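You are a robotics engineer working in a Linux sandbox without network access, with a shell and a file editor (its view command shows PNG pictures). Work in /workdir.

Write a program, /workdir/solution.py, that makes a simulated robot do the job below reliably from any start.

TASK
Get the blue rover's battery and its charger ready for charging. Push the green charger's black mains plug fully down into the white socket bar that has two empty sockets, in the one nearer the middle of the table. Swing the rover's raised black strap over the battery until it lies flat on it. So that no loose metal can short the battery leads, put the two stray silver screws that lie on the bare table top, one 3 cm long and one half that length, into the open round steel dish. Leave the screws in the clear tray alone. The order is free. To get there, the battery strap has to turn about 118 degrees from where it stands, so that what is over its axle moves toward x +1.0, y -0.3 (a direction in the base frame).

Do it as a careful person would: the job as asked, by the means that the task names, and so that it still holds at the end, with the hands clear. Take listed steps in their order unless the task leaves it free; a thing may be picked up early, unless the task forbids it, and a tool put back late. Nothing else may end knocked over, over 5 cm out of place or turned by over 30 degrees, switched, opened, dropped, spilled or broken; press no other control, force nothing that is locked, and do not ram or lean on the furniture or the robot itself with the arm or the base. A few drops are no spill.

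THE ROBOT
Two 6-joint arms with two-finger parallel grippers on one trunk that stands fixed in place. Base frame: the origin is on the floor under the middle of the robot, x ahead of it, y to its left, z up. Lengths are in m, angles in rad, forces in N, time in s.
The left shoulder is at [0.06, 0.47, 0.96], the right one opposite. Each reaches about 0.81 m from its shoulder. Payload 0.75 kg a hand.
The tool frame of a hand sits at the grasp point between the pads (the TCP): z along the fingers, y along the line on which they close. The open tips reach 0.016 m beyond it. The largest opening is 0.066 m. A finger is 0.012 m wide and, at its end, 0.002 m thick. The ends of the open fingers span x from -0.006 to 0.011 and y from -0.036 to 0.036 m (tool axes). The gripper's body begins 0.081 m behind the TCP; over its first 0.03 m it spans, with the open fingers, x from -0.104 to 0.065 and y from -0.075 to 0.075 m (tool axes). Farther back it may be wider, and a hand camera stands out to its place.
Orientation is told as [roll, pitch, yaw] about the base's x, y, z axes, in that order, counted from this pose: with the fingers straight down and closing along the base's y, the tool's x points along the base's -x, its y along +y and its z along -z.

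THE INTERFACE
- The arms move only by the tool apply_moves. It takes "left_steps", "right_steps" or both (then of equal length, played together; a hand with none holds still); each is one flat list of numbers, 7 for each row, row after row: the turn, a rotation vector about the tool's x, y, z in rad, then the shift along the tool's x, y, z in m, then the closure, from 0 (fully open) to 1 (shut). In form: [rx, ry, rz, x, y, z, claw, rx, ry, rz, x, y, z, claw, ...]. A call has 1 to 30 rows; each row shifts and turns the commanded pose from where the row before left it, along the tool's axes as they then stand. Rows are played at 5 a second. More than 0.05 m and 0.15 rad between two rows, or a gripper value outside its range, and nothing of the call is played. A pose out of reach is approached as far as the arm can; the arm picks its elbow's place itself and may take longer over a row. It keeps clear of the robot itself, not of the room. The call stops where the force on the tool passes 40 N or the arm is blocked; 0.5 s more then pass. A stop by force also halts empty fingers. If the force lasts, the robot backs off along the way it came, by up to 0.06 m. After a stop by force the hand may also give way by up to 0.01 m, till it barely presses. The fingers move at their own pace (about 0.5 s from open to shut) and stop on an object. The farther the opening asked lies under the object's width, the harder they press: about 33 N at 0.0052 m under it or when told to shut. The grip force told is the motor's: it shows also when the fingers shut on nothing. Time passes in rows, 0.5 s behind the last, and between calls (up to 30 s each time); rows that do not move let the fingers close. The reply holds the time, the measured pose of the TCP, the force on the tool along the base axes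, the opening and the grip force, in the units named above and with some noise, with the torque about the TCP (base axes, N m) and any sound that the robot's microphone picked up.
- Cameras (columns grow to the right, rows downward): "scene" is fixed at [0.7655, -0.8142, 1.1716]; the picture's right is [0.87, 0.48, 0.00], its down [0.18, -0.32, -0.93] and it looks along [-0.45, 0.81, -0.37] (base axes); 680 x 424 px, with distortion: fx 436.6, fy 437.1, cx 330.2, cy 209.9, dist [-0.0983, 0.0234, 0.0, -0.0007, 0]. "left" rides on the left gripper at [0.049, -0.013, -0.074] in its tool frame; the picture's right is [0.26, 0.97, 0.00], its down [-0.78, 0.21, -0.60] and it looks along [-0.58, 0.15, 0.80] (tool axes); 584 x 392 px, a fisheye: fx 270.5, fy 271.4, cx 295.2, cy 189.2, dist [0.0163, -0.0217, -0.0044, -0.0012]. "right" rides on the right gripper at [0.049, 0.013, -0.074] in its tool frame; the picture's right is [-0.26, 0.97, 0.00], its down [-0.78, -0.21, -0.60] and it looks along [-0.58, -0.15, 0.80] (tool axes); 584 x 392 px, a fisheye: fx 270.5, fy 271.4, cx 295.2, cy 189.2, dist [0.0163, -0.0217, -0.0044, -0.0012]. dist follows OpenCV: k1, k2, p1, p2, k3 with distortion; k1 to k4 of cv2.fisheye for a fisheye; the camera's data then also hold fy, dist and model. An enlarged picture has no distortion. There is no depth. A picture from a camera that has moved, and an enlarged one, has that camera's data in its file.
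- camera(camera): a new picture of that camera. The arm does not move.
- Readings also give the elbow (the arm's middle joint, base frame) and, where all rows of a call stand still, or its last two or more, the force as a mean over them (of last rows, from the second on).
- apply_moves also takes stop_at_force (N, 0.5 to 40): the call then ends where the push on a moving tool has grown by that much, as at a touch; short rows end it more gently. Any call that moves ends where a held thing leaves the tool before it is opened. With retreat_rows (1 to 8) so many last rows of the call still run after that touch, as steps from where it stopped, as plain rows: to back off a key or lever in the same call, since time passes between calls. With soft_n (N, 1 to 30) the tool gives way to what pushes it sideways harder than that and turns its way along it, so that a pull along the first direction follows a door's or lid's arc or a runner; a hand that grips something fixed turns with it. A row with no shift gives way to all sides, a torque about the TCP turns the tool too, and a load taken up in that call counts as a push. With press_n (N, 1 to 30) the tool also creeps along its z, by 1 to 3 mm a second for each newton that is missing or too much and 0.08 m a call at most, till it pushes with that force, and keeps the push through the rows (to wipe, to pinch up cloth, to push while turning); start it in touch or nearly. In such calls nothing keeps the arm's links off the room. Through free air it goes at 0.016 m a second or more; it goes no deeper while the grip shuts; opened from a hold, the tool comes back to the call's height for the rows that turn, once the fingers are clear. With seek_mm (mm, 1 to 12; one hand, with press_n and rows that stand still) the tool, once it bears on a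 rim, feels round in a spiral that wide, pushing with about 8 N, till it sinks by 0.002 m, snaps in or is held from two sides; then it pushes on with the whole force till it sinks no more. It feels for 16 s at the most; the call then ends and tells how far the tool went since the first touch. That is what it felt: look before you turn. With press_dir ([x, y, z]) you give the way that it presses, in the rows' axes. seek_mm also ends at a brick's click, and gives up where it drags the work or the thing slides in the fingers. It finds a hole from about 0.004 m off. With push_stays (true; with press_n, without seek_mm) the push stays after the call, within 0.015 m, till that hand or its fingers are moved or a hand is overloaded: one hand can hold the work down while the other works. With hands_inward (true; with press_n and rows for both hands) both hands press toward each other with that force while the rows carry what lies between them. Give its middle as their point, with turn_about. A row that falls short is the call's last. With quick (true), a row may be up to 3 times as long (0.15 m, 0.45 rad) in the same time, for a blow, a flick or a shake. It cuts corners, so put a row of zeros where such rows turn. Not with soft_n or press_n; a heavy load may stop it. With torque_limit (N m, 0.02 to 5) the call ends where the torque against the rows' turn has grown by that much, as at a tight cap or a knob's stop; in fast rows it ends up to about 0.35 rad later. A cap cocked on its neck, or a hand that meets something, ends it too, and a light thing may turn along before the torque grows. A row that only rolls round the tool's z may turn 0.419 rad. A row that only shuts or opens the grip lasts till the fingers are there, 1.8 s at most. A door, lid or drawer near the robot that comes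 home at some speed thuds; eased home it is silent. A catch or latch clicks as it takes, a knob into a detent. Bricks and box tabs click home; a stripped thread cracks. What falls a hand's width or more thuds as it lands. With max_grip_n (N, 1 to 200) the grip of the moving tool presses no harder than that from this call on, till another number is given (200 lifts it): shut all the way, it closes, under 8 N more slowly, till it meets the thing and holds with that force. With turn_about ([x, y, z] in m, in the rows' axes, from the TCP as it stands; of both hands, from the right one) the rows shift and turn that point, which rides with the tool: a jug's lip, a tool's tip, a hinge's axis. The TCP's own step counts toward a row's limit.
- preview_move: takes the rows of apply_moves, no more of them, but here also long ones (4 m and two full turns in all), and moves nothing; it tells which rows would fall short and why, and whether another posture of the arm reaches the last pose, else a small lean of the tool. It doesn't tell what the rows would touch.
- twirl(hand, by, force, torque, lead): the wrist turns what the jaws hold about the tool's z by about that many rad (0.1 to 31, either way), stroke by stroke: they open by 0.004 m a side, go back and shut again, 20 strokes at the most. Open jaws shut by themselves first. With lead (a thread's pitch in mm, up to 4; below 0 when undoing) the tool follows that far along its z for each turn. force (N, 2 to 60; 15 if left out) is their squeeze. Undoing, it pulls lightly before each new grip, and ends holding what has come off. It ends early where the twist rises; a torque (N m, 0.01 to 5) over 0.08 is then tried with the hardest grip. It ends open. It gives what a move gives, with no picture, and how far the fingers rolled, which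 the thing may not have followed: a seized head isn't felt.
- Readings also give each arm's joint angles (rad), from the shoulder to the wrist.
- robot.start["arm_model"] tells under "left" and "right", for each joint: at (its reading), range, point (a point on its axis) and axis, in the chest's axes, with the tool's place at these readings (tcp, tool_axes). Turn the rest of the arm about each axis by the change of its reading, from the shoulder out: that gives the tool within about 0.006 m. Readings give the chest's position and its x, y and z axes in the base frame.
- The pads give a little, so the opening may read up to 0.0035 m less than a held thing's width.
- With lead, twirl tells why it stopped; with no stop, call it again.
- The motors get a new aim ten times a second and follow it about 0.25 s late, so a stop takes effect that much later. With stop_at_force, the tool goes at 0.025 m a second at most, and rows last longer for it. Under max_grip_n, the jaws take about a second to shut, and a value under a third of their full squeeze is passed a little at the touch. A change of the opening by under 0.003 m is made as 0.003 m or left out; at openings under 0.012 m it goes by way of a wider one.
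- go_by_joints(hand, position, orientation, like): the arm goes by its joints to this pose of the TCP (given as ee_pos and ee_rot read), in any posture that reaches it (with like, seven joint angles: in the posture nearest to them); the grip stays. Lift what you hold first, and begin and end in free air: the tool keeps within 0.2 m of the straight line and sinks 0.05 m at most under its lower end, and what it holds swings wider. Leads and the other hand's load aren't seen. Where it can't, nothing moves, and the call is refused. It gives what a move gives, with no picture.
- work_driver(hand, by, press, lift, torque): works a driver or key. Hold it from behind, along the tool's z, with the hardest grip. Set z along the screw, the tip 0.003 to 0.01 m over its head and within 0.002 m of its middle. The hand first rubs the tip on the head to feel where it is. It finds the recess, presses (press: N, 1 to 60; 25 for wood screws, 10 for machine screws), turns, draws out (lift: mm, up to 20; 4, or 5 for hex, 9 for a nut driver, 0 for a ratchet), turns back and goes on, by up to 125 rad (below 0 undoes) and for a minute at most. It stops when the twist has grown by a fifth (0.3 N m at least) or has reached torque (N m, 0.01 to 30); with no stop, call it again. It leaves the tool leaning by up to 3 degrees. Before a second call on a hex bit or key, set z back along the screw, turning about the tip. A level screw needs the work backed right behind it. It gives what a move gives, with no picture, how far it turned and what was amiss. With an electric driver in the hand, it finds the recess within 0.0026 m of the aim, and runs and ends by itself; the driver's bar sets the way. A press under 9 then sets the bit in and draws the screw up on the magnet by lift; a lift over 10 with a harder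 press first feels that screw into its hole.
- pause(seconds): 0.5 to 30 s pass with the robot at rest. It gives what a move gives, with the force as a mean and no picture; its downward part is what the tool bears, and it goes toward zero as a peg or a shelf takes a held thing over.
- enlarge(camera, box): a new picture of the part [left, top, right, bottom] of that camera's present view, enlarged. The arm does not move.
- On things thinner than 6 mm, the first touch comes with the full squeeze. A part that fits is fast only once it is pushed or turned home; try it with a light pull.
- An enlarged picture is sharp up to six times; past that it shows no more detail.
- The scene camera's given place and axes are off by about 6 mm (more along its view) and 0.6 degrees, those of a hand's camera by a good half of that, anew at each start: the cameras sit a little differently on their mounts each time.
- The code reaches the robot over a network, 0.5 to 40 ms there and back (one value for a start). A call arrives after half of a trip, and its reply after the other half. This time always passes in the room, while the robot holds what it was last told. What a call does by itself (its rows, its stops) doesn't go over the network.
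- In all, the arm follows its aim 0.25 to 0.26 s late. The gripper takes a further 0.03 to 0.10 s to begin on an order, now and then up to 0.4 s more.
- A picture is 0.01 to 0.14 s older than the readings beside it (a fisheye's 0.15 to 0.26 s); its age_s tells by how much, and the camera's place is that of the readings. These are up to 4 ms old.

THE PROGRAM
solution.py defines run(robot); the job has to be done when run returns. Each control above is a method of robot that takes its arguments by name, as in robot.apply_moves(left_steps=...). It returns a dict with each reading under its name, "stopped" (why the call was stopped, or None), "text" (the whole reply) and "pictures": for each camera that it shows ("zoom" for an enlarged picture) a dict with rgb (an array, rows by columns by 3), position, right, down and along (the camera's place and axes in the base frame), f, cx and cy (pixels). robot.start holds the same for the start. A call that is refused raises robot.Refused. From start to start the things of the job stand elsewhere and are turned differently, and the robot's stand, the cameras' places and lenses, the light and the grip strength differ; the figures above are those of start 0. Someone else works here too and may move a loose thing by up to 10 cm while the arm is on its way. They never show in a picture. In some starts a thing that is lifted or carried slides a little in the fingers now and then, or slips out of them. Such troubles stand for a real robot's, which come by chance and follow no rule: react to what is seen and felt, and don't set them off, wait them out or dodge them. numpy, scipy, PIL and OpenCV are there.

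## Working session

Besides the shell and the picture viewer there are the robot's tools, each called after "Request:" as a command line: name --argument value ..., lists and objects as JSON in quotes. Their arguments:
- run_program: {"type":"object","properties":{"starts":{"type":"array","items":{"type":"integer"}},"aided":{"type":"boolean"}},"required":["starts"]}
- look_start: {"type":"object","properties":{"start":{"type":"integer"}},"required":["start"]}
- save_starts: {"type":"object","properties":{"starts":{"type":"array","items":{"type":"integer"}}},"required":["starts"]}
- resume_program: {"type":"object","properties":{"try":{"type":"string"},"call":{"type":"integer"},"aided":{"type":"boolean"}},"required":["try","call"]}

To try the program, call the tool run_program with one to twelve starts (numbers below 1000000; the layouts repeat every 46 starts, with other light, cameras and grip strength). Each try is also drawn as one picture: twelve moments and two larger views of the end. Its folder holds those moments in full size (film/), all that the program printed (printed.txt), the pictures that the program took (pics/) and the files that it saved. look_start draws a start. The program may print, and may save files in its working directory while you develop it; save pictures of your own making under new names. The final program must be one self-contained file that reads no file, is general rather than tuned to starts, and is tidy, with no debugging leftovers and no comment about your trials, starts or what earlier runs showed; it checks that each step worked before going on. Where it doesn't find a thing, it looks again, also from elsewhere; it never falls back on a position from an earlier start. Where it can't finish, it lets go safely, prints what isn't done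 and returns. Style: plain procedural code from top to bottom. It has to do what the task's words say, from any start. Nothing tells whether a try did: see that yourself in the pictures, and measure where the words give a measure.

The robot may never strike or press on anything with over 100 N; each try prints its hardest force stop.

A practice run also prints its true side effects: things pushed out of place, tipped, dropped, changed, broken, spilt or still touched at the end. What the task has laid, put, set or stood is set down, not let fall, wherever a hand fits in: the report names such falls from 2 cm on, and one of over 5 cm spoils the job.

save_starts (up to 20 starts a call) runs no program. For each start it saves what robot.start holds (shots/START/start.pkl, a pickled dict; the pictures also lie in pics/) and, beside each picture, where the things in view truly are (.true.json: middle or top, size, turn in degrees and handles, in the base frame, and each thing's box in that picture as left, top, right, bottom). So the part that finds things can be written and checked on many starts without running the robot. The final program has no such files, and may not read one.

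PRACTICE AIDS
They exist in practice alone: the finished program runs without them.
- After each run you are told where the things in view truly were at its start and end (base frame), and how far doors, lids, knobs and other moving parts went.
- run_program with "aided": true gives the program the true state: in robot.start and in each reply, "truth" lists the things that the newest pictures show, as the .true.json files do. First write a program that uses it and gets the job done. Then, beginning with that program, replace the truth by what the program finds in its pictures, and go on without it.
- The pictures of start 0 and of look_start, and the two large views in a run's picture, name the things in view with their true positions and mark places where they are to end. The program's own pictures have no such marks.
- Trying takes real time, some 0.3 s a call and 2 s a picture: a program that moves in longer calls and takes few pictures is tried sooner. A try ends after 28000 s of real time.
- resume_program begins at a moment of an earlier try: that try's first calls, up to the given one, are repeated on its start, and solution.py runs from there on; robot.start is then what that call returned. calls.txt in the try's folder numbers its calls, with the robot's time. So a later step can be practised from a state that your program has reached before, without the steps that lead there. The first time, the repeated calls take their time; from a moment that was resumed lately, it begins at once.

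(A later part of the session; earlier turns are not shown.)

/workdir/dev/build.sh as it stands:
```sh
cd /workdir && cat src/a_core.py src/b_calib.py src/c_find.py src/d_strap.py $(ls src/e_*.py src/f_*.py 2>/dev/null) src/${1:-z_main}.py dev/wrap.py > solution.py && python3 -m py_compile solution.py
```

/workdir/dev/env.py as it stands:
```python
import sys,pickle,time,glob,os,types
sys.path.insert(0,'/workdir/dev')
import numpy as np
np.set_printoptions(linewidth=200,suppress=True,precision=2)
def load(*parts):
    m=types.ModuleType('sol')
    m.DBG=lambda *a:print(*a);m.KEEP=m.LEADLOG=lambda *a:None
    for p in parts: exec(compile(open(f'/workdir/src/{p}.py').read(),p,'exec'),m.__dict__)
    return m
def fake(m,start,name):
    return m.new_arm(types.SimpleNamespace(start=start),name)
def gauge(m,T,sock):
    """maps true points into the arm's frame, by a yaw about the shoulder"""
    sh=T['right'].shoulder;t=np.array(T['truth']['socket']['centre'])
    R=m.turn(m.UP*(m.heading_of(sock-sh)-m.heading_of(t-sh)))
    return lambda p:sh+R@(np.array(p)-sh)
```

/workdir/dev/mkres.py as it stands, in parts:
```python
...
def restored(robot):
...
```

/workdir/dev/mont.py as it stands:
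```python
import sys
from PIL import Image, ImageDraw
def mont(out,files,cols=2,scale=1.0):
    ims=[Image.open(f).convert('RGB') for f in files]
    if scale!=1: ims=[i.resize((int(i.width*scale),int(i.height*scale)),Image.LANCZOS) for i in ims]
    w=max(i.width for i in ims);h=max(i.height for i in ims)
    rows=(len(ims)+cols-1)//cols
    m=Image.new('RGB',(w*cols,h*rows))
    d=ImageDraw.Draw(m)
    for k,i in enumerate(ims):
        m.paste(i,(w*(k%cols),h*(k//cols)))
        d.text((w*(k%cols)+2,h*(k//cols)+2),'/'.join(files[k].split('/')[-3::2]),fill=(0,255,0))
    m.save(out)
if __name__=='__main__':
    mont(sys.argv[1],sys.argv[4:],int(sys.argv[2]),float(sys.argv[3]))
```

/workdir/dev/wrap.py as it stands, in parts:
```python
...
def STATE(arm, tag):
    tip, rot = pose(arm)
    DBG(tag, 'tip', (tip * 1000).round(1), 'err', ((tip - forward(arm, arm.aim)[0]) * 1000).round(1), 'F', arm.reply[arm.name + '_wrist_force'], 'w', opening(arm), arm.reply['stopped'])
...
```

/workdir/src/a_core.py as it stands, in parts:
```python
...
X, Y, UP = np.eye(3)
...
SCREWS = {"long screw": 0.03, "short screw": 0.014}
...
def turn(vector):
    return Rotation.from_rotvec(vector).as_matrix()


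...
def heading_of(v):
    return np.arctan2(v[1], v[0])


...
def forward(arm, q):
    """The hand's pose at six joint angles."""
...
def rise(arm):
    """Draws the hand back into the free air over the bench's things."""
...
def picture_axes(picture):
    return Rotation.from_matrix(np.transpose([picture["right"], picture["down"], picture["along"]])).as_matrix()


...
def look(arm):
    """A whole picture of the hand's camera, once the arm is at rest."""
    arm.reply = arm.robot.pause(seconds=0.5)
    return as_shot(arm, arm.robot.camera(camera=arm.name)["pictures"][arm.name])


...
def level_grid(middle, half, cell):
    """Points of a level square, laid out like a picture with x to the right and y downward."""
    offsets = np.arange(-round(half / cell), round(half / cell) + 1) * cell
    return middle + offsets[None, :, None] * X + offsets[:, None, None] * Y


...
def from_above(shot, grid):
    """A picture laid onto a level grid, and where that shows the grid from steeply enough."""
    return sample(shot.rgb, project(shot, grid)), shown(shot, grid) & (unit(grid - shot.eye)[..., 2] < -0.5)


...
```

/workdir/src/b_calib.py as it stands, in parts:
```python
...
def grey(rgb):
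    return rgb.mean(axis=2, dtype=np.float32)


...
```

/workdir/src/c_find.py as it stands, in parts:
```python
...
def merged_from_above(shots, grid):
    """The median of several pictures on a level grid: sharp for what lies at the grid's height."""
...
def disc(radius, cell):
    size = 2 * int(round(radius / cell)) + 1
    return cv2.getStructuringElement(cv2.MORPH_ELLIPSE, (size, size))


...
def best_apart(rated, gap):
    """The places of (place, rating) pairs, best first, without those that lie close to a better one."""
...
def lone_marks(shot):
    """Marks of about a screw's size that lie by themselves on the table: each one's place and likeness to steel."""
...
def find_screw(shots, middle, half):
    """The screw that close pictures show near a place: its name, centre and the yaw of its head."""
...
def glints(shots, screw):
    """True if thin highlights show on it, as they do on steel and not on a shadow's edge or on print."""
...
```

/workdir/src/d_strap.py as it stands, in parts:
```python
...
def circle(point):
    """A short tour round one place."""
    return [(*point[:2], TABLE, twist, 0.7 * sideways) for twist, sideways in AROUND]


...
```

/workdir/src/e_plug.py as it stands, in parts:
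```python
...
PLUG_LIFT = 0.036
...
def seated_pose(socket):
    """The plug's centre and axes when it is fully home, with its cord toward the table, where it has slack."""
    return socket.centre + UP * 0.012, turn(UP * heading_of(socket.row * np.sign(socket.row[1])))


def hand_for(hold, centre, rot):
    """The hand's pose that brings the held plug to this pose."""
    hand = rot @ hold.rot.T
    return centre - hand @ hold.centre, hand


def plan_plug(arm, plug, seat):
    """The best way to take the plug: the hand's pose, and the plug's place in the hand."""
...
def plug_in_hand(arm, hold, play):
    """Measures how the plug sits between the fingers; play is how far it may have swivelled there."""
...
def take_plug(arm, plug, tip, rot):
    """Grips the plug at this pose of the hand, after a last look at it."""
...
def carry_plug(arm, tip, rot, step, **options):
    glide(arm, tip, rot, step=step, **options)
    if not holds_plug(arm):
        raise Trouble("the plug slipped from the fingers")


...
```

```bash
cd /workdir/dev && cat > t29.py <<'E'
# runs find_screw on all the close looks and keeps the top views round the best fit
from env import *
m=load('a_core','b_calib','c_find'); m.DBG=lambda *a:None
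got=[]; m.KEEP=lambda tag,shots,middle,half,best:got.append(best)
R=pickle.load(open('fits.pkl','rb')) if os.path.exists('fits.pkl') else {}
for f in sorted(glob.glob('cl/*.pkl')):
    name=f[3:-4]
    if name in R or name[:3] in('019','020'): continue
    rec=[]
    for o in pickle.load(open(f,'rb')):
        m.find_screw(o['shots'],o['middle'],0.014); b=got[-1]
        off=m.level_grid(np.zeros(3),0.024,0.00025)
        grid=b.centre+off@m.turn(m.UP*b.yaw).T
        views=[m.from_above(s,grid) for s in o['shots']]
        rec.append(dict(run=name,n=o['n'],label=o['label'],best=vars(b),glint=m.glints(o['shots'],b),views=views))
    R[name]=rec
pickle.dump(R,open('fits.pkl','wb'))
E
time python3 t29.py; cat > t30.py <<'E'
from env import *
from PIL import Image,ImageDraw
R=[r for v in pickle.load(open('fits.pkl','rb')).values() for r in v]
R=[r for r in R if float(sys.argv[1])<r['best']['score']<float(sys.argv[2])]
R.sort(key=lambda r:r['best']['score'])
print(len(R))
W,H=150,80
cols=3
M=Image.new('RGB',(W*3*cols,(H+12)*((len(R)+cols-1)//cols)));d=ImageDraw.Draw(M)
for k,r in enumerate(R):
    x,y=k%cols*W*3,k//cols*(H+12)
    for j,(v,s) in enumerate(r['views'][:3]): M.paste(Image.fromarray(v[56:136,21:171]),(x+j*W,y+12))
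    b=r['best'];d.text((x+2,y),f"{r['run']} {r['n']} L={(r['label'] or '-')[0]} fit={b['name'][0]} {b['score']:.2f} {b['least']:.2f} g{int(r['glint'])}",fill=(0,255,0))
M.save('a.png')
E
python3 t30.py 0.24 0.5
```

```text
26
real	3m33.495s
user	3m30.075s
sys	0m3.319s
```

View /workdir/dev/a.png

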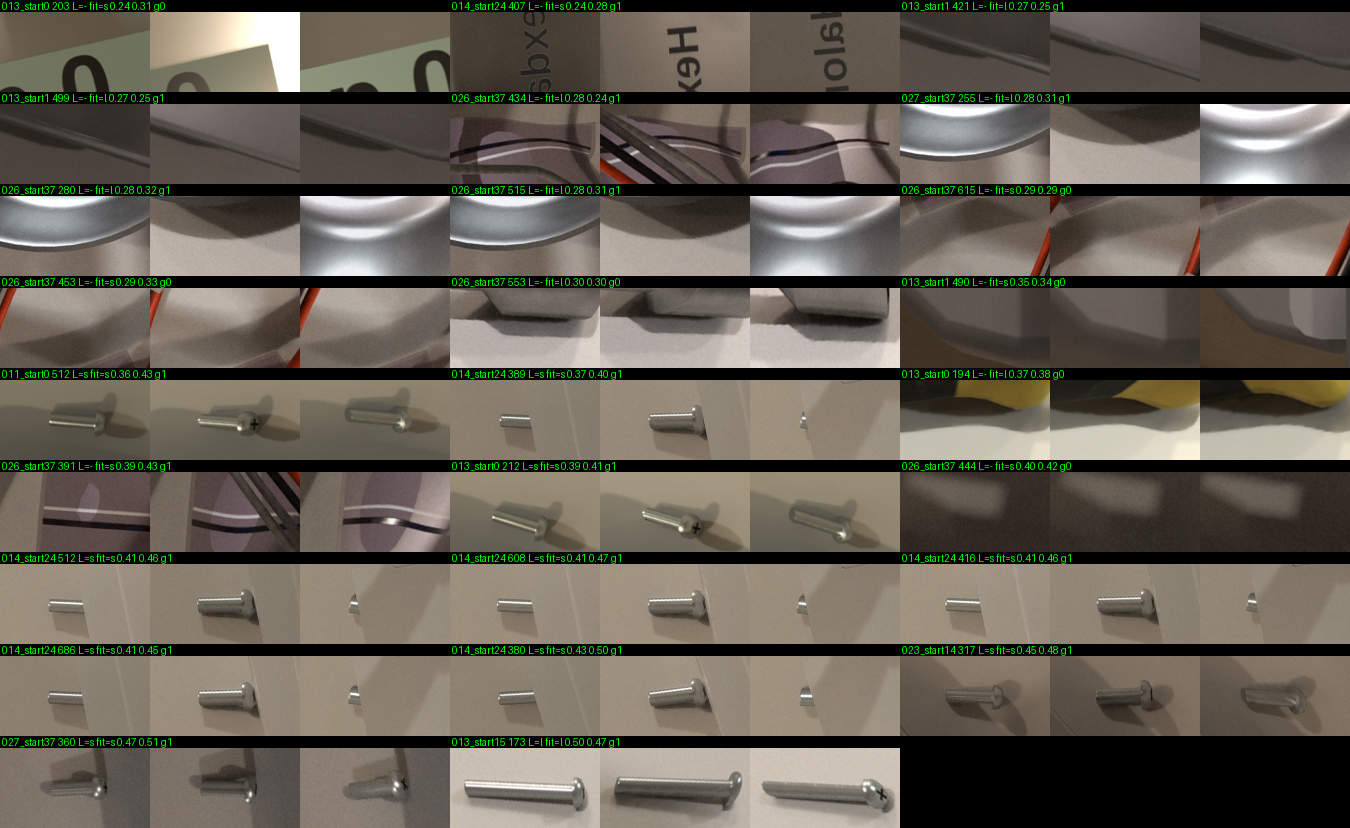

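```bash
cd /workdir/dev && cat > t31.py <<'E'
from env import *
import cv2
m=load('a_core','b_calib','c_find')
R=[r for v in pickle.load(open('fits.pkl','rb')).values() for r in v]
off=m.level_grid(np.zeros(3),0.024,0.00025); ahead,aside=off[...,0],np.abs(off[...,1])
rows=[]
for r in R:
    b=r['best']; L=m.SCREWS[b['name']]
    if b['score']<0.2: continue
    border=(np.abs(ahead)<L/2)&(aside>0.004)&(aside<0.008)
    shaft=(np.abs(ahead+0.0014)<L/2-0.002)&(aside<0.0015)
    tint=[];run=[];g=[];ts=[]
    for v,s in r['views']:
        lg=np.log(cv2.GaussianBlur(np.float32(v),(0,0),0.6)+8)
        t=2*lg[...,1]-lg[...,0]-lg[...,2]
        tint.append(np.median(t[border])); ts.append(np.median(t[shaft])-tint[-1])
        gr=m.grey(lg)
        ridge=cv2.morphologyEx(gr,cv2.MORPH_TOPHAT,m.disc(0.001,0.00025))
        g.append(np.percentile(ridge[(np.abs(ahead)<L/2)&(aside<0.003)],92))
        # per column strength of a thin bright line
        col=np.where(aside<0.003,ridge,0).max(axis=0); a=ahead[0]
        on=np.median(col[np.abs(a+0.0014)<L/2-0.002])
        run.append([np.median(col[(sg*a>L/2+0.002)&(sg*a<L/2+0.007)]) for sg in(-1,1)]+[on])
    run=np.mean(run,axis=0)
    rows.append((b['score'],r['run'],r['n'],(r['label'] or '-')[0],b['name'][0],np.mean(g),np.mean(tint),np.mean(ts),run[:2].max()/run[2],run[2]))
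pos=[x for x in rows if x[3]==x[4] and x[0]>0.33]; neg=[x for x in rows if x not in pos]
print(len(pos),len(neg))
for k,n in enumerate(['glint','tint','steel-tint','runs on','on'],5): print(n,np.percentile([x[k] for x in pos],[0,2,10,50,90,98,100]).round(3).tolist())
fmt=lambda x:'%.2f %s %d %s%s glint %.3f tint %.3f st %.3f runs %.2f on %.2f'%x
for x in sorted(neg)[::-1][:32]: print(fmt(x))
print('pos, worst runs'); [print(fmt(x)) for x in sorted(pos,key=lambda x:-x[8])[:6]]
E
python3 t31.py
```

```text
99 32
glint [0.122, 0.131, 0.146, 0.268, 0.346, 0.38, 0.409]
tint [-0.036, -0.022, -0.018, 0.01, 0.058, 0.07, 0.086]
steel-tint [-0.006, 0.002, 0.007, 0.018, 0.026, 0.029, 0.03]
runs on [0.015, 0.016, 0.021, 0.042, 0.091, 0.137, 0.275]
on [0.131, 0.153, 0.195, 0.344, 0.431, 0.499, 0.512]
0.67 015_start10 304 -l glint 0.212 tint -0.012 st 0.020 runs 0.03 on 0.30
0.57 024_start26 241 -l glint 0.280 tint 0.067 st -0.001 runs 0.05 on 0.34
0.40 026_start37 444 -s glint 0.032 tint 0.013 st -0.001 runs 1.75 on 0.04
0.39 026_start37 391 -s glint 0.468 tint -0.160 st 0.031 runs 0.75 on 0.52
0.37 013_start0 194 -l glint 0.001 tint 0.066 st -0.006 runs 1.80 on 0.00
0.35 013_start1 490 -s glint 0.018 tint -0.009 st -0.013 runs 1.84 on 0.02
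0.30 026_start37 553 -l glint 0.018 tint -0.014 st -0.008 runs 0.94 on 0.02
0.29 026_start37 453 -s glint 0.014 tint -0.004 st 0.003 runs 2.15 on 0.02
0.29 026_start37 615 -s glint 0.016 tint -0.003 st 0.001 runs 1.72 on 0.02
0.28 026_start37 515 -l glint 0.177 tint -0.012 st 0.004 runs 1.10 on 0.24
0.28 026_start37 280 -l glint 0.183 tint -0.013 st 0.005 runs 1.12 on 0.24
0.28 027_start37 255 -l glint 0.190 tint -0.012 st 0.003 runs 1.04 on 0.25
0.28 026_start37 434 -l glint 0.302 tint -0.065 st -0.086 runs 0.66 on 0.37
0.27 013_start1 499 -l glint 0.093 tint -0.027 st 0.007 runs 0.53 on 0.10
0.27 013_start1 421 -l glint 0.095 tint -0.028 st 0.010 runs 0.52 on 0.11
0.24 014_start24 407 -s glint 0.275 tint 0.014 st -0.002 runs 0.84 on 0.03
0.24 013_start0 203 -s glint 0.011 tint 0.115 st 0.010 runs 0.82 on 0.02
0.23 011_start1 253 -l glint 0.118 tint -0.034 st -0.017 runs 0.44 on 0.09
0.22 011_start0 503 -s glint 0.100 tint 0.064 st 0.035 runs 0.15 on 0.10
0.22 015_start24 293 -l glint 0.088 tint 0.009 st 0.000 runs 0.62 on 0.12
0.22 013_start1 403 -s glint 0.022 tint -0.025 st 0.061 runs 0.79 on 0.02
0.21 014_start24 731 -l glint 0.096 tint 0.020 st 0.006 runs 0.67 on 0.11
0.21 013_start1 430 -l glint 0.181 tint -0.015 st 0.002 runs 0.07 on 0.19
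0.21 014_start24 635 -s glint 0.020 tint 0.019 st -0.009 runs 0.95 on 0.03
0.21 024_start29 260 -s glint 0.079 tint 0.001 st -0.006 runs 0.34 on 0.10
0.21 015_start18 347 ls glint 0.092 tint 0.052 st -0.007 runs 0.18 on 0.10
0.21 026_start37 544 -s glint 0.036 tint 0.019 st 0.019 runs 0.46 on 0.05
0.20 022_start4 351 -s glint 0.172 tint -0.004 st -0.003 runs 0.10 on 0.13
0.20 014_start24 539 -s glint 0.021 tint 0.019 st -0.010 runs 0.91 on 0.03
0.20 013_start0 185 -s glint 0.098 tint 0.065 st -0.004 runs 0.17 on 0.10
0.20 026_start37 462 -s glint 0.034 tint 0.018 st 0.012 runs 0.47 on 0.05
0.20 014_start24 425 -s glint 0.014 tint 0.037 st -0.002 runs 1.31 on 0.02
pos, worst runs
0.47 027_start37 360 ss glint 0.171 tint 0.004 st 0.023 runs 0.28 on 0.16
0.45 023_start14 317 ss glint 0.131 tint 0.023 st 0.024 runs 0.18 on 0.13
0.59 024_start20 193 ss glint 0.161 tint 0.058 st 0.021 runs 0.14 on 0.15
0.58 024_start21 284 ss glint 0.253 tint 0.035 st 0.015 runs 0.11 on 0.24
0.62 013_start1 244 ll glint 0.295 tint -0.014 st 0.017 runs 0.11 on 0.43
0.57 013_start1 330 ll glint 0.284 tint -0.015 st 0.023 runs 0.11 on 0.42
```

```bash
cd /workdir/dev && cat > t32.py <<'E'
# collects the search tours with the true screws' places in the arm's frame
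from env import *
m=load('a_core','b_calib','c_find'); m.DBG=lambda *a:None
os.makedirs('tl',exist_ok=True)
for f in sorted(glob.glob('/workdir/runs/0[2-9]*/calls.pkl')):
    name=f.split('/')[-2]
    if name[:3] in('020','021') or os.path.exists(f'tl/{name}.pkl'): continue
    start,log,truth,kept,lead=pickle.load(open(f,'rb'))
    T=[k for k in kept if k[0]=='tour']
    if not T or 'socket' not in truth: continue
    _,_,_,arm,socket=T[0]
    g=gauge(m,dict(right=arm,truth=truth),socket.centre)
    out=[]
    for k in kept:
        if k[0]=='tiles':
            th={t['name']:t for t in start.get('truth',[])}
            for _,_,r in log[:k[1]]:
                for t in r.get('truth',[]) or []: th[t['name']]=t
            out.append(dict(run=name,n=k[1],shots=k[2],dish=k[3],socket=socket,arm=arm,screws={s:g(th[s]['centre']) for s in m.SCREWS if s in th and th[s]['centre'][2]<0.745}))
    pickle.dump(out,open(f'tl/{name}.pkl','wb'))
    del start,log,kept
E
python3 t32.py; cat > t33.py <<'E'
from env import *
from PIL import Image
import cv2
m=load('a_core','b_calib','c_find'); m.DBG=lambda *a:None
ims=[]
for o in pickle.load(open('tl/'+sys.argv[1]+'.pkl','rb'))[:2]:
    grid=m.level_grid(np.array([0.55,-0.25,0.742]),0.42,0.001)[:,170:-170]
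    rgb=m.merged_from_above(o['shots'],grid)
    cnt=np.sum([m.from_above(s,grid)[1] for s in o['shots']],axis=0)
    col=np.array([[255,0,0],[255,160,0],[255,255,255],[255,255,255]])[np.minimum(cnt,3)]
    im=np.ascontiguousarray(np.uint8(np.where(cnt[...,None]<2,0.6*rgb+0.4*col,rgb)))
    for p in o['screws'].values():
        cv2.circle(im,tuple(int(v) for v in (p-grid[0,0])[:2]*1000),18,(0,255,0),1)
    ims.append(im[::-1])
Image.fromarray(np.hstack(ims)).save('a.png')
E
python3 t33.py 027_start37
```

```text
(no output)
```

View /workdir/dev/a.png

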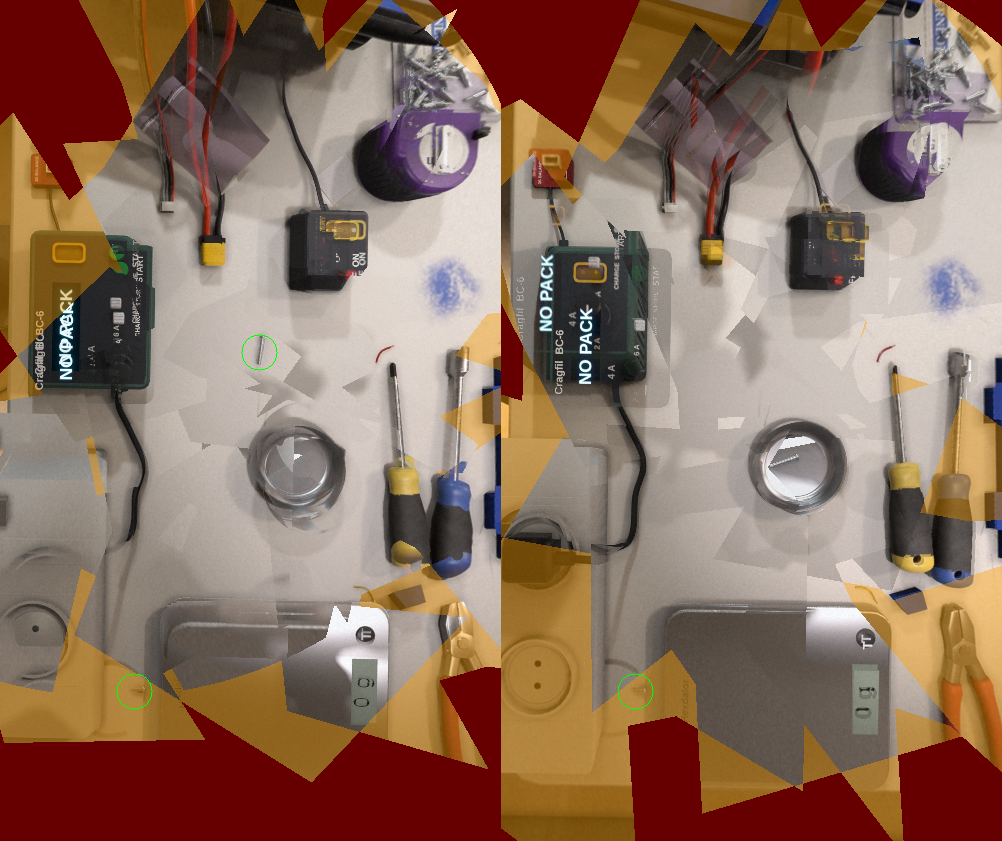

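```bash
cd /workdir/dev && cat > t34.py <<'E'
from env import *
m=load('a_core','b_calib','c_find'); m.DBG=lambda *a:None
for f in sorted(glob.glob('tl/'+(sys.argv[1] if len(sys.argv)>1 else '')+'*.pkl')):
    for o in pickle.load(open(f,'rb')):
        t=time.time()
        views=[m.lone_marks(s) for s in o['shots']]
        rated=[(place,sum(max([0]+[l*np.exp(-(np.linalg.norm(other-place)/0.005)**2) for other,l in view]) for view in views)) for view in views for place,l in view if l>0.05]
        c=m.best_apart(rated,0.018)
        rate=lambda p:[r for q,r in rated if q is p][0]
        line=f"{o['run']} {o['n']} n={len(c)}"
        used=[]
        for n,p in o['screws'].items():
            d=[np.linalg.norm((q-p)[:2]) for q in c]; k=int(np.argmin(d))
            seen=sum(m.from_above(s,p[None,None])[1].all() for s in o['shots'])
            hits=sum(any(np.linalg.norm((q-p)[:2])<0.016 and l>0.05 for q,l in v) for v in views)
            line+=f" | {n[0]} "+(f"rank {k} r{rate(c[k]):.2f}" if d[k]<0.016 else 'MISSED')+f" {hits}/{seen}"
            used.append(k)
        line+=' | best false %.2f'%max([rate(q) for k,q in enumerate(c) if k not in used]+[0])+' %.0fs'%(time.time()-t)
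        print(line,flush=True)
E
python3 t34.py
```

```text
022_start2 163 n=13 | l rank 1 r0.81 2/2 | s rank 0 r0.83 2/3 | best false 0.40 4s
022_start28 176 n=15 | l rank 1 r0.88 3/3 | s rank 0 r0.88 3/3 | best false 0.62 3s
022_start3 182 n=13 | l rank 1 r0.62 2/3 | s rank 0 r2.23 4/4 | best false 0.34 3s
022_start4 217 n=14 | l rank 1 r1.08 3/3 | s rank 0 r1.89 4/5 | best false 0.48 4s
022_start6 215 n=15 | l rank 2 r0.36 2/4 | s rank 0 r1.44 4/5 | best false 0.50 4s
022_start9 171 n=22 | l rank 0 r1.38 3/4 | s rank 1 r0.69 2/2 | best false 0.49 4s
023_start11 198 n=20 | l rank 1 r0.74 3/4 | s rank 0 r0.83 2/3 | best false 0.47 3s
023_start13 207 n=17 | l rank 0 r1.89 5/5 | s rank 1 r0.45 2/2 | best false 0.44 3s
023_start14 208 n=13 | l rank 0 r1.34 3/3 | s rank 1 r0.56 4/4 | best false 0.55 4s
023_start16 191 n=18 | l rank 1 r0.82 2/3 | s rank 0 r1.07 3/4 | best false 0.33 5s
023_start17 196 n=14 | l rank 1 r0.98 2/4 | s rank 0 r1.20 3/4 | best false 0.37 5s
023_start19 179 n=21 | l rank 1 r0.49 2/2 | s rank 0 r0.99 3/4 | best false 0.47 5s
024_start20 184 n=19 | l rank 2 r0.70 3/3 | s rank 0 r0.75 3/3 | best false 0.75 4s
024_start21 275 n=12 | l rank 1 r0.96 2/2 | s rank 0 r1.88 4/4 | best false 0.43 3s
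024_start22 191 n=14 | l rank 1 r0.81 2/2 | s rank 0 r1.08 3/3 | best false 0.44 3s
024_start23 183 n=16 | l rank 0 r0.68 2/2 | s rank 1 r0.65 2/2 | best false 0.52 5s
024_start25 190 n=11 | l rank 1 r0.81 3/3 | s rank 0 r1.73 4/4 | best false 0.41 5s
024_start26 186 n=14 | l rank 1 r0.70 2/4 | s rank 0 r0.82 3/3 | best false 0.41 4s
024_start27 194 n=15 | l rank 0 r0.83 3/3 | s rank 1 r0.59 2/3 | best false 0.45 5s
024_start29 201 n=17 | l rank 0 r0.48 2/2 | s rank 7 r0.24 1/2 | best false 0.45 5s
027_start30 221 n=18 | l rank 2 r0.46 1/3 | s rank 0 r1.33 3/4 | best false 0.59 5s
027_start37 199 n=17 | l rank 0 r0.97 2/2 | s MISSED 0/1 | best false 0.34 5s
027_start37 324 n=12 | s rank 7 r0.22 1/1 | best false 0.78 5s
027_start39 516 n=23 | l rank 1 r0.68 2/4 | s rank 0 r1.50 4/4 | best false 0.40 5s
```

```bash
cd /workdir/dev && cat > t35.py <<'E'
from env import *
from PIL import Image,ImageDraw
import re
m=load('a_core','b_calib','c_find'); m.DBG=lambda *a:None
rows=pickle.load(open('rows.pkl','rb'))
ims={}
for f in sorted(glob.glob('/workdir/runs/0[12]*/calls.pkl'))[::-1]:
    s=int(re.search(r'start(\d+)',f)[1])
    if s in ims: continue
    start,log,truth,kept,lead=pickle.load(open(f,'rb'))
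    T=[k for k in kept if k[0]=='tour' and len(k)==5]
    if not T or not hasattr(T[0][4],'centre'): continue
    _,_,shots,arm,socket=T[0]
    grid=m.level_grid(socket.centre*[1,1,0]+[0.11,0.08,0.756],0.15,0.0015)
    ims[s]=m.merged_from_above(shots[:11],grid)[::-1]
    del start,log,kept
order=sorted(ims,key=lambda s:rows[s]['battery charger plug']['yaw'])
M=Image.new('RGB',(201*6,201*((len(order)+5)//6)));d=ImageDraw.Draw(M)
for k,s in enumerate(order):
    M.paste(Image.fromarray(ims[s]),(k%6*201,k//6*201)); d.text((k%6*201+120,k//6*201+2),f"#{s} yaw {rows[s]['battery charger plug']['yaw']:.0f}",fill=(255,0,0))
M.save('a.png')
E
python3 t35.py
```

```text
(no output)
```

View /workdir/dev/a.png

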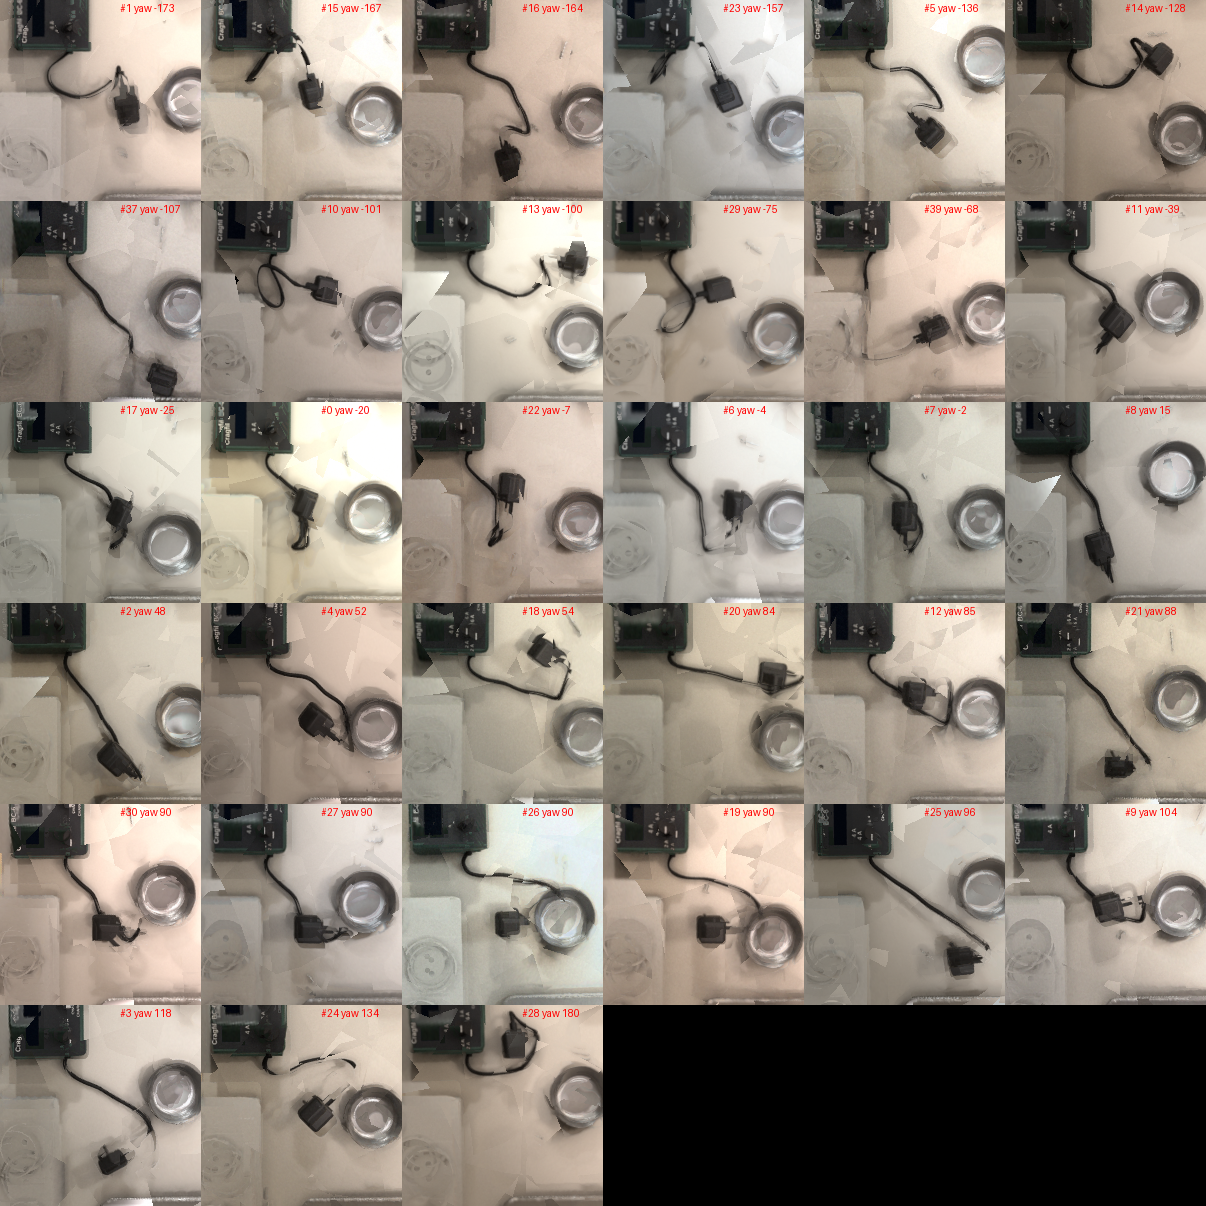

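```bash
cd /workdir && sed -n 100,125p runs/027_start39/calls.txt | tr '\n' ';'; cat > dev/body.py <<'E'

def snap(arm, point):
    p = arm.robot.start['pictures']['scene']
    l = (point - p['position']) @ picture_axes(p)
    u, v = l[:2] / l[2] * p['f'] + [p['cx'], p['cy']]
    v = min(v, 424 - 76)
    arm.robot.enlarge(camera='scene', box=[int(u - 105), int(v - 75), int(u + 105), int(v + 75)])

def run(robot):
    arm, socket = restored(robot)
    plug = SimpleNamespace(centre=np.array([0.5012, -0.268, 0.7706]), rot=Rotation.from_euler('ZYX', [-67.9, -1.2, 1.1], degrees=True).as_matrix())
    seat = seated_pose(socket)
    rise(arm)
    grasp, hold = plan_plug(arm, plug, seat)
    take_plug(arm, plug, *grasp)
    mid = socket.centre + [0.08, 0.02, 0.0]
    tip, rot = hand_for(hold, *seat)
    carry_plug(arm, forward(arm, arm.aim)[0] * [1, 1, 0] + UP * (tip[2] + PLUG_LIFT), None, 0.008)
    snap(arm, mid)
    h0 = heading_of(plug.rot[:, 0]); h1 = heading_of(seat[1][:, 0])
    p0 = plug.centre * [1, 1, 0] + UP * (seat[0][2] + PLUG_LIFT)
    p1 = seat[0] + UP * PLUG_LIFT + seat[1] @ [0.04, -0.1, 0]
    for t in (0.25, 0.5, 0.75, 1.0):
        carry_plug(arm, *hand_for(hold, p0 + (p1 - p0) * t, turn(UP * (h0 + (h1 - h0) * t))), 0.02)
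        snap(arm, mid)
    for d in ([0.0, -0.1, 0], [-0.03, -0.1, 0], [-0.05, -0.1, 0], [-0.03, -0.05, 0], [0, 0, 0]):
        carry_plug(arm, tip + UP * PLUG_LIFT + seat[1] @ d, rot, 0.012)
        snap(arm, mid)
        STATE(arm, 'way')
    look(arm)
E
python3 dev/mkres.py 027_start39 dev/body.py
```

```text
100 177.9 s pause;101 177.9 s enlarge;102 180.7 s apply_moves;103 181.7 s pause;104 181.7 s enlarge;105 186.3 s apply_moves;106 187.3 s pause;107 187.3 s enlarge;108 192.9 s apply_moves;109 193.8 s apply_moves;110 194.7 s apply_moves;111 195.7 s apply_moves;112 196.6 s apply_moves;113 197.6 s pause;114 197.6 s enlarge;115 199.3 s apply_moves;116 201.2 s apply_moves;117 202.8 s apply_moves;118 205.3 s apply_moves;119 211.8 s apply_moves;120 215.1 s apply_moves;121 218.1 s apply_moves;122 219.1 s pause;123 219.1 s enlarge;124 220.7 s apply_moves;125 221.7 s apply_moves;
```

Request:
resume_program --try "027_start39" --call 107 --aided true

```text
start 39: the program ran to its end; ended at 228 s after 40 calls; force stops 0; side effects: charger plug is still touched; picture: runs/028_start39/film.png
truly, at the start (base frame, m): battery charger plug middle [0.505, -0.269, 0.761], turned -68.0 degrees; socket middle [0.352, -0.31, 0.768], turned 90.0 degrees; battery strap middle [0.472, 0.259, 0.88], turned to 120.0 degrees (shut -3.0, open 170.0); long screw middle [0.574, -0.111, 0.742], turned -131.0 degrees; steel parts dish middle [0.59, -0.25, 0.752], turned 90.0 degrees; short screw middle [0.518, -0.348, 0.742], turned 36.0 degrees; balance wire middle [0.45, 0.121, 0.798]; balance wire middle [0.453, 0.119, 0.799]; balance wire middle [0.456, 0.118, 0.798]; balance wire middle [0.458, 0.118, 0.798]; battery power lead middle [0.484, 0.092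, 0.799]; start button middle [0.407, -0.038, 0.788], slid to -0.0 (shut 0.0, open 0.002); battery return lead middle [0.495, 0.09, 0.796]; balance board middle [0.34, 0.055, 0.744], turned 90.0 degrees; balance board lead middle [0.344, 0.011, 0.746]; charger mode switch middle [0.407, -0.08, 0.789], slid to 0.0 (shut 0.0, open 0.01)
truly, at the end (base frame, m): battery charger plug middle [0.357, -0.313, 0.818], turned 89.0 degrees; socket middle [0.352, -0.31, 0.768], turned 90.0 degrees; battery strap middle [0.519, 0.245, 0.852], turned to -0.4 degrees (shut -3.0, open 170.0); long screw middle [0.574, -0.111, 0.742], turned -131.0 degrees; steel parts dish middle [0.59, -0.25, 0.752], turned 90.0 degrees; short screw middle [0.518, -0.348, 0.742], turned 36.0 degrees; battery charger cord middle [0.392, -0.29, 0.794]; charge current dial middle [0.427, -0.189, 0.793], turned to 0.0 degrees (shut 0.0, open 180.0); battery charger middle [0.404, -0.152, 0.762], turned 90.0 degrees; charger mode switch middle [0.426, -0.148, 0.789], slid to 0.0 (shut 0.0, open 0.01); start button middle [0.426, -0.106, 0.788], slid to -0.0 (shut 0.0, open 0.002); slotted wall panel middle [0.408, 0.331, 0.849], turned 76.0 degrees; balance board lead middle [0.361, -0.057, 0.746]; kitchen scale middle [0.57, -0.455, 0.749], turned 90.0 degrees; balance board middle [0.352, -0.014, 0.744], turned 98.0 degrees; kitchen scale tare button middle [0.656, -0.4, 0.759], slid to -0.0 (shut 0.0, open 0.002)
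truly, parts that move: battery strap turns from -3 (shut) to 170 (open) degrees: 120 at the start, -0.4 to 120 on the way, -0.4 at the end; start button slides from 0 (shut) to 2 (open) mm: -0 at the start, -0 to -0 on the way, -0 at the end; charger mode switch slides from 0 (shut) to 10 (open) mm: 0 at the start, 0 to 0 on the way, 0 at the end; drive wheel turns from 0 (shut) to 360 (open) degrees: 0 at the start, 0 to 0 on the way, 0 at the end; drive wheel turns from 0 (shut) to 360 (open) degrees: 0 at the start, 0 to 0 on the way, 0 at the end; drive wheel turns from 0 (shut) to 360 (open) degrees: 0 at the start, 0 to 0 on the way, 0 at the end; organiser lid turns from 0 (shut) to 92 (open) degrees: 91 at the start, 91 to 91 on the way, 91 at the end; drive wheel turns from 0 (shut) to 360 (open) degrees: 0 at the start, 0 to 0 on the way, 0 at the end
```

```bash
cd /workdir && P=runs/028_start39/pics; ls $P | grep png | tr '\n' ' '; python3 dev/mont.py dev/a.png 4 0.48 $(ls $P/*zoom.png | tail -10)
```

```text
130_zoom.png 131_right.png 132_scene.png 140_zoom.png 151_zoom.png 154_zoom.png 156_zoom.png 158_zoom.png 160_zoom.png 162_zoom.png 165_zoom.png 167_zoom.png 169_zoom.png 171_zoom.png 173_right.png 
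```

View /workdir/dev/a.png

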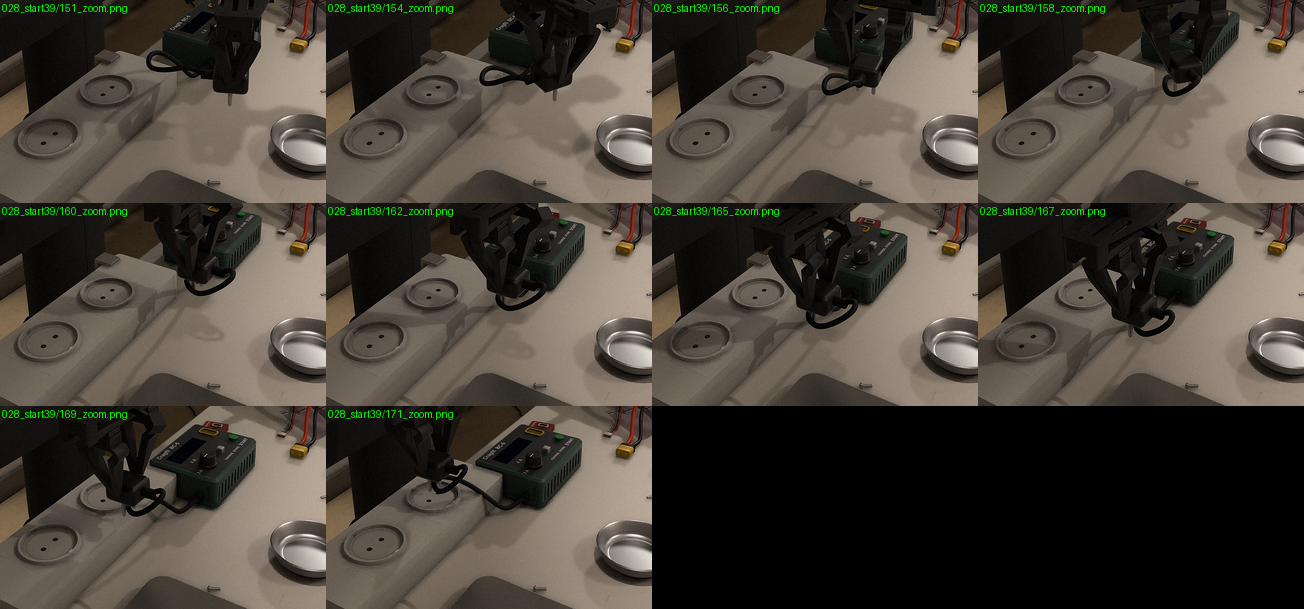

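```bash
cd /workdir && python3 - <<'E'
s=open('dev/body.py').read()
a=s.index("    h0 = heading_of")
s=s[:a]+'''    h0 = heading_of(plug.rot[:, 0]); h1 = heading_of(seat[1][:, 0])
    p1 = seat[0] + UP * 0.085 + seat[1] @ [0.08, -0.09, 0]
    for t in (0, 0.25, 0.5, 0.75, 1.0):
        carry_plug(arm, *hand_for(hold, p1, turn(UP * (h0 + (h1 - h0) * t))), 0.02)
        snap(arm, mid + UP * 0.02)
    for d in ([0.04, -0.1, 0.01], [0.02, -0.05, 0], [0, 0, 0]):
        carry_plug(arm, tip + UP * PLUG_LIFT + seat[1] @ d, rot, 0.012)
        snap(arm, mid)
        STATE(arm, 'way')
    plug_in_hand(arm, hold, 0.05)
    look(arm)
'''
open('dev/body.py','w').write(s)
E
python3 dev/mkres.py 027_start39 dev/body.py
```

```text
(no output)
```

Request:
resume_program --try "027_start39" --call 107 --aided true

```text
start 39: the program ran to its end; ended at 224 s after 35 calls; force stops 0; side effects: charger plug is still touched; picture: runs/029_start39/film.png
truly, at the start (base frame, m): battery charger plug middle [0.505, -0.269, 0.761], turned -68.0 degrees; socket middle [0.352, -0.31, 0.768], turned 90.0 degrees; battery strap middle [0.472, 0.259, 0.88], turned to 120.0 degrees (shut -3.0, open 170.0); long screw middle [0.574, -0.111, 0.742], turned -131.0 degrees; steel parts dish middle [0.59, -0.25, 0.752], turned 90.0 degrees; short screw middle [0.518, -0.348, 0.742], turned 36.0 degrees; balance wire middle [0.45, 0.121, 0.798]; balance wire middle [0.453, 0.119, 0.799]; balance wire middle [0.456, 0.118, 0.798]; balance wire middle [0.458, 0.118, 0.798]; battery power lead middle [0.484, 0.092, 0.799]; start button middle [0.407, -0.038, 0.788], slid to -0.0 (shut 0.0, open 0.002); battery return lead middle [0.495, 0.09, 0.796]; balance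 board middle [0.34, 0.055, 0.744], turned 90.0 degrees; balance board lead middle [0.344, 0.011, 0.746]; charger mode switch middle [0.407, -0.08, 0.789], slid to 0.0 (shut 0.0, open 0.01)
truly, at the end (base frame, m): battery charger plug middle [0.354, -0.309, 0.822], turned 89.0 degrees; socket middle [0.352, -0.31, 0.768], turned 90.0 degrees; battery strap middle [0.519, 0.245, 0.852], turned to -0.4 degrees (shut -3.0, open 170.0); long screw middle [0.574, -0.111, 0.742], turned -131.0 degrees; steel parts dish middle [0.59, -0.25, 0.752], turned 90.0 degrees; short screw middle [0.518, -0.348, 0.742], turned 36.0 degrees; battery charger cord middle [0.402, -0.253, 0.789]; charge current dial middle [0.409, -0.121, 0.793], turned to 0.0 degrees (shut 0.0, open 180.0); battery charger middle [0.385, -0.085, 0.762], turned 90.0 degrees; charger mode switch middle [0.407, -0.08, 0.789], slid to 0.0 (shut 0.0, open 0.01); slotted wall panel middle [0.408, 0.331, 0.849], turned 76.0 degrees; kitchen scale middle [0.57, -0.455, 0.749], turned 90.0 degrees; start button middle [0.407, -0.038, 0.788], slid to -0.0 (shut 0.0, open 0.002); kitchen scale tare button middle [0.656, -0.4, 0.759], slid to -0.0 (shut 0.0, open 0.002); balance board lead middle [0.344, 0.011, 0.746]; yellow battery plug middle [0.5, -0.021, 0.747], turned -90.0 degrees
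truly, parts that move: battery strap turns from -3 (shut) to 170 (open) degrees: 120 at the start, -0.4 to 120 on the way, -0.4 at the end; start button slides from 0 (shut) to 2 (open) mm: -0 at the start, -0 to -0 on the way, -0 at the end; charger mode switch slides from 0 (shut) to 10 (open) mm: 0 at the start, 0 to 0 on the way, 0 at the end; charge current dial turns from 0 (shut) to 180 (open) degrees: 0 at the start, 0 to 0 on the way, 0 at the end; main switch slides from 0 (shut) to 10 (open) mm: 0 at the start, 0 to 0 on the way, 0 at the end; kitchen scale tare button slides from 0 (shut) to 2 (open) mm: -0 at the start, -0 to -0 on the way, -0 at the end
```

```bash
cd /workdir && P=runs/029_start39/pics; python3 dev/mont.py dev/a.png 4 0.48 $(ls $P/*zoom.png | tail -10)
```

```text
(no output)
```

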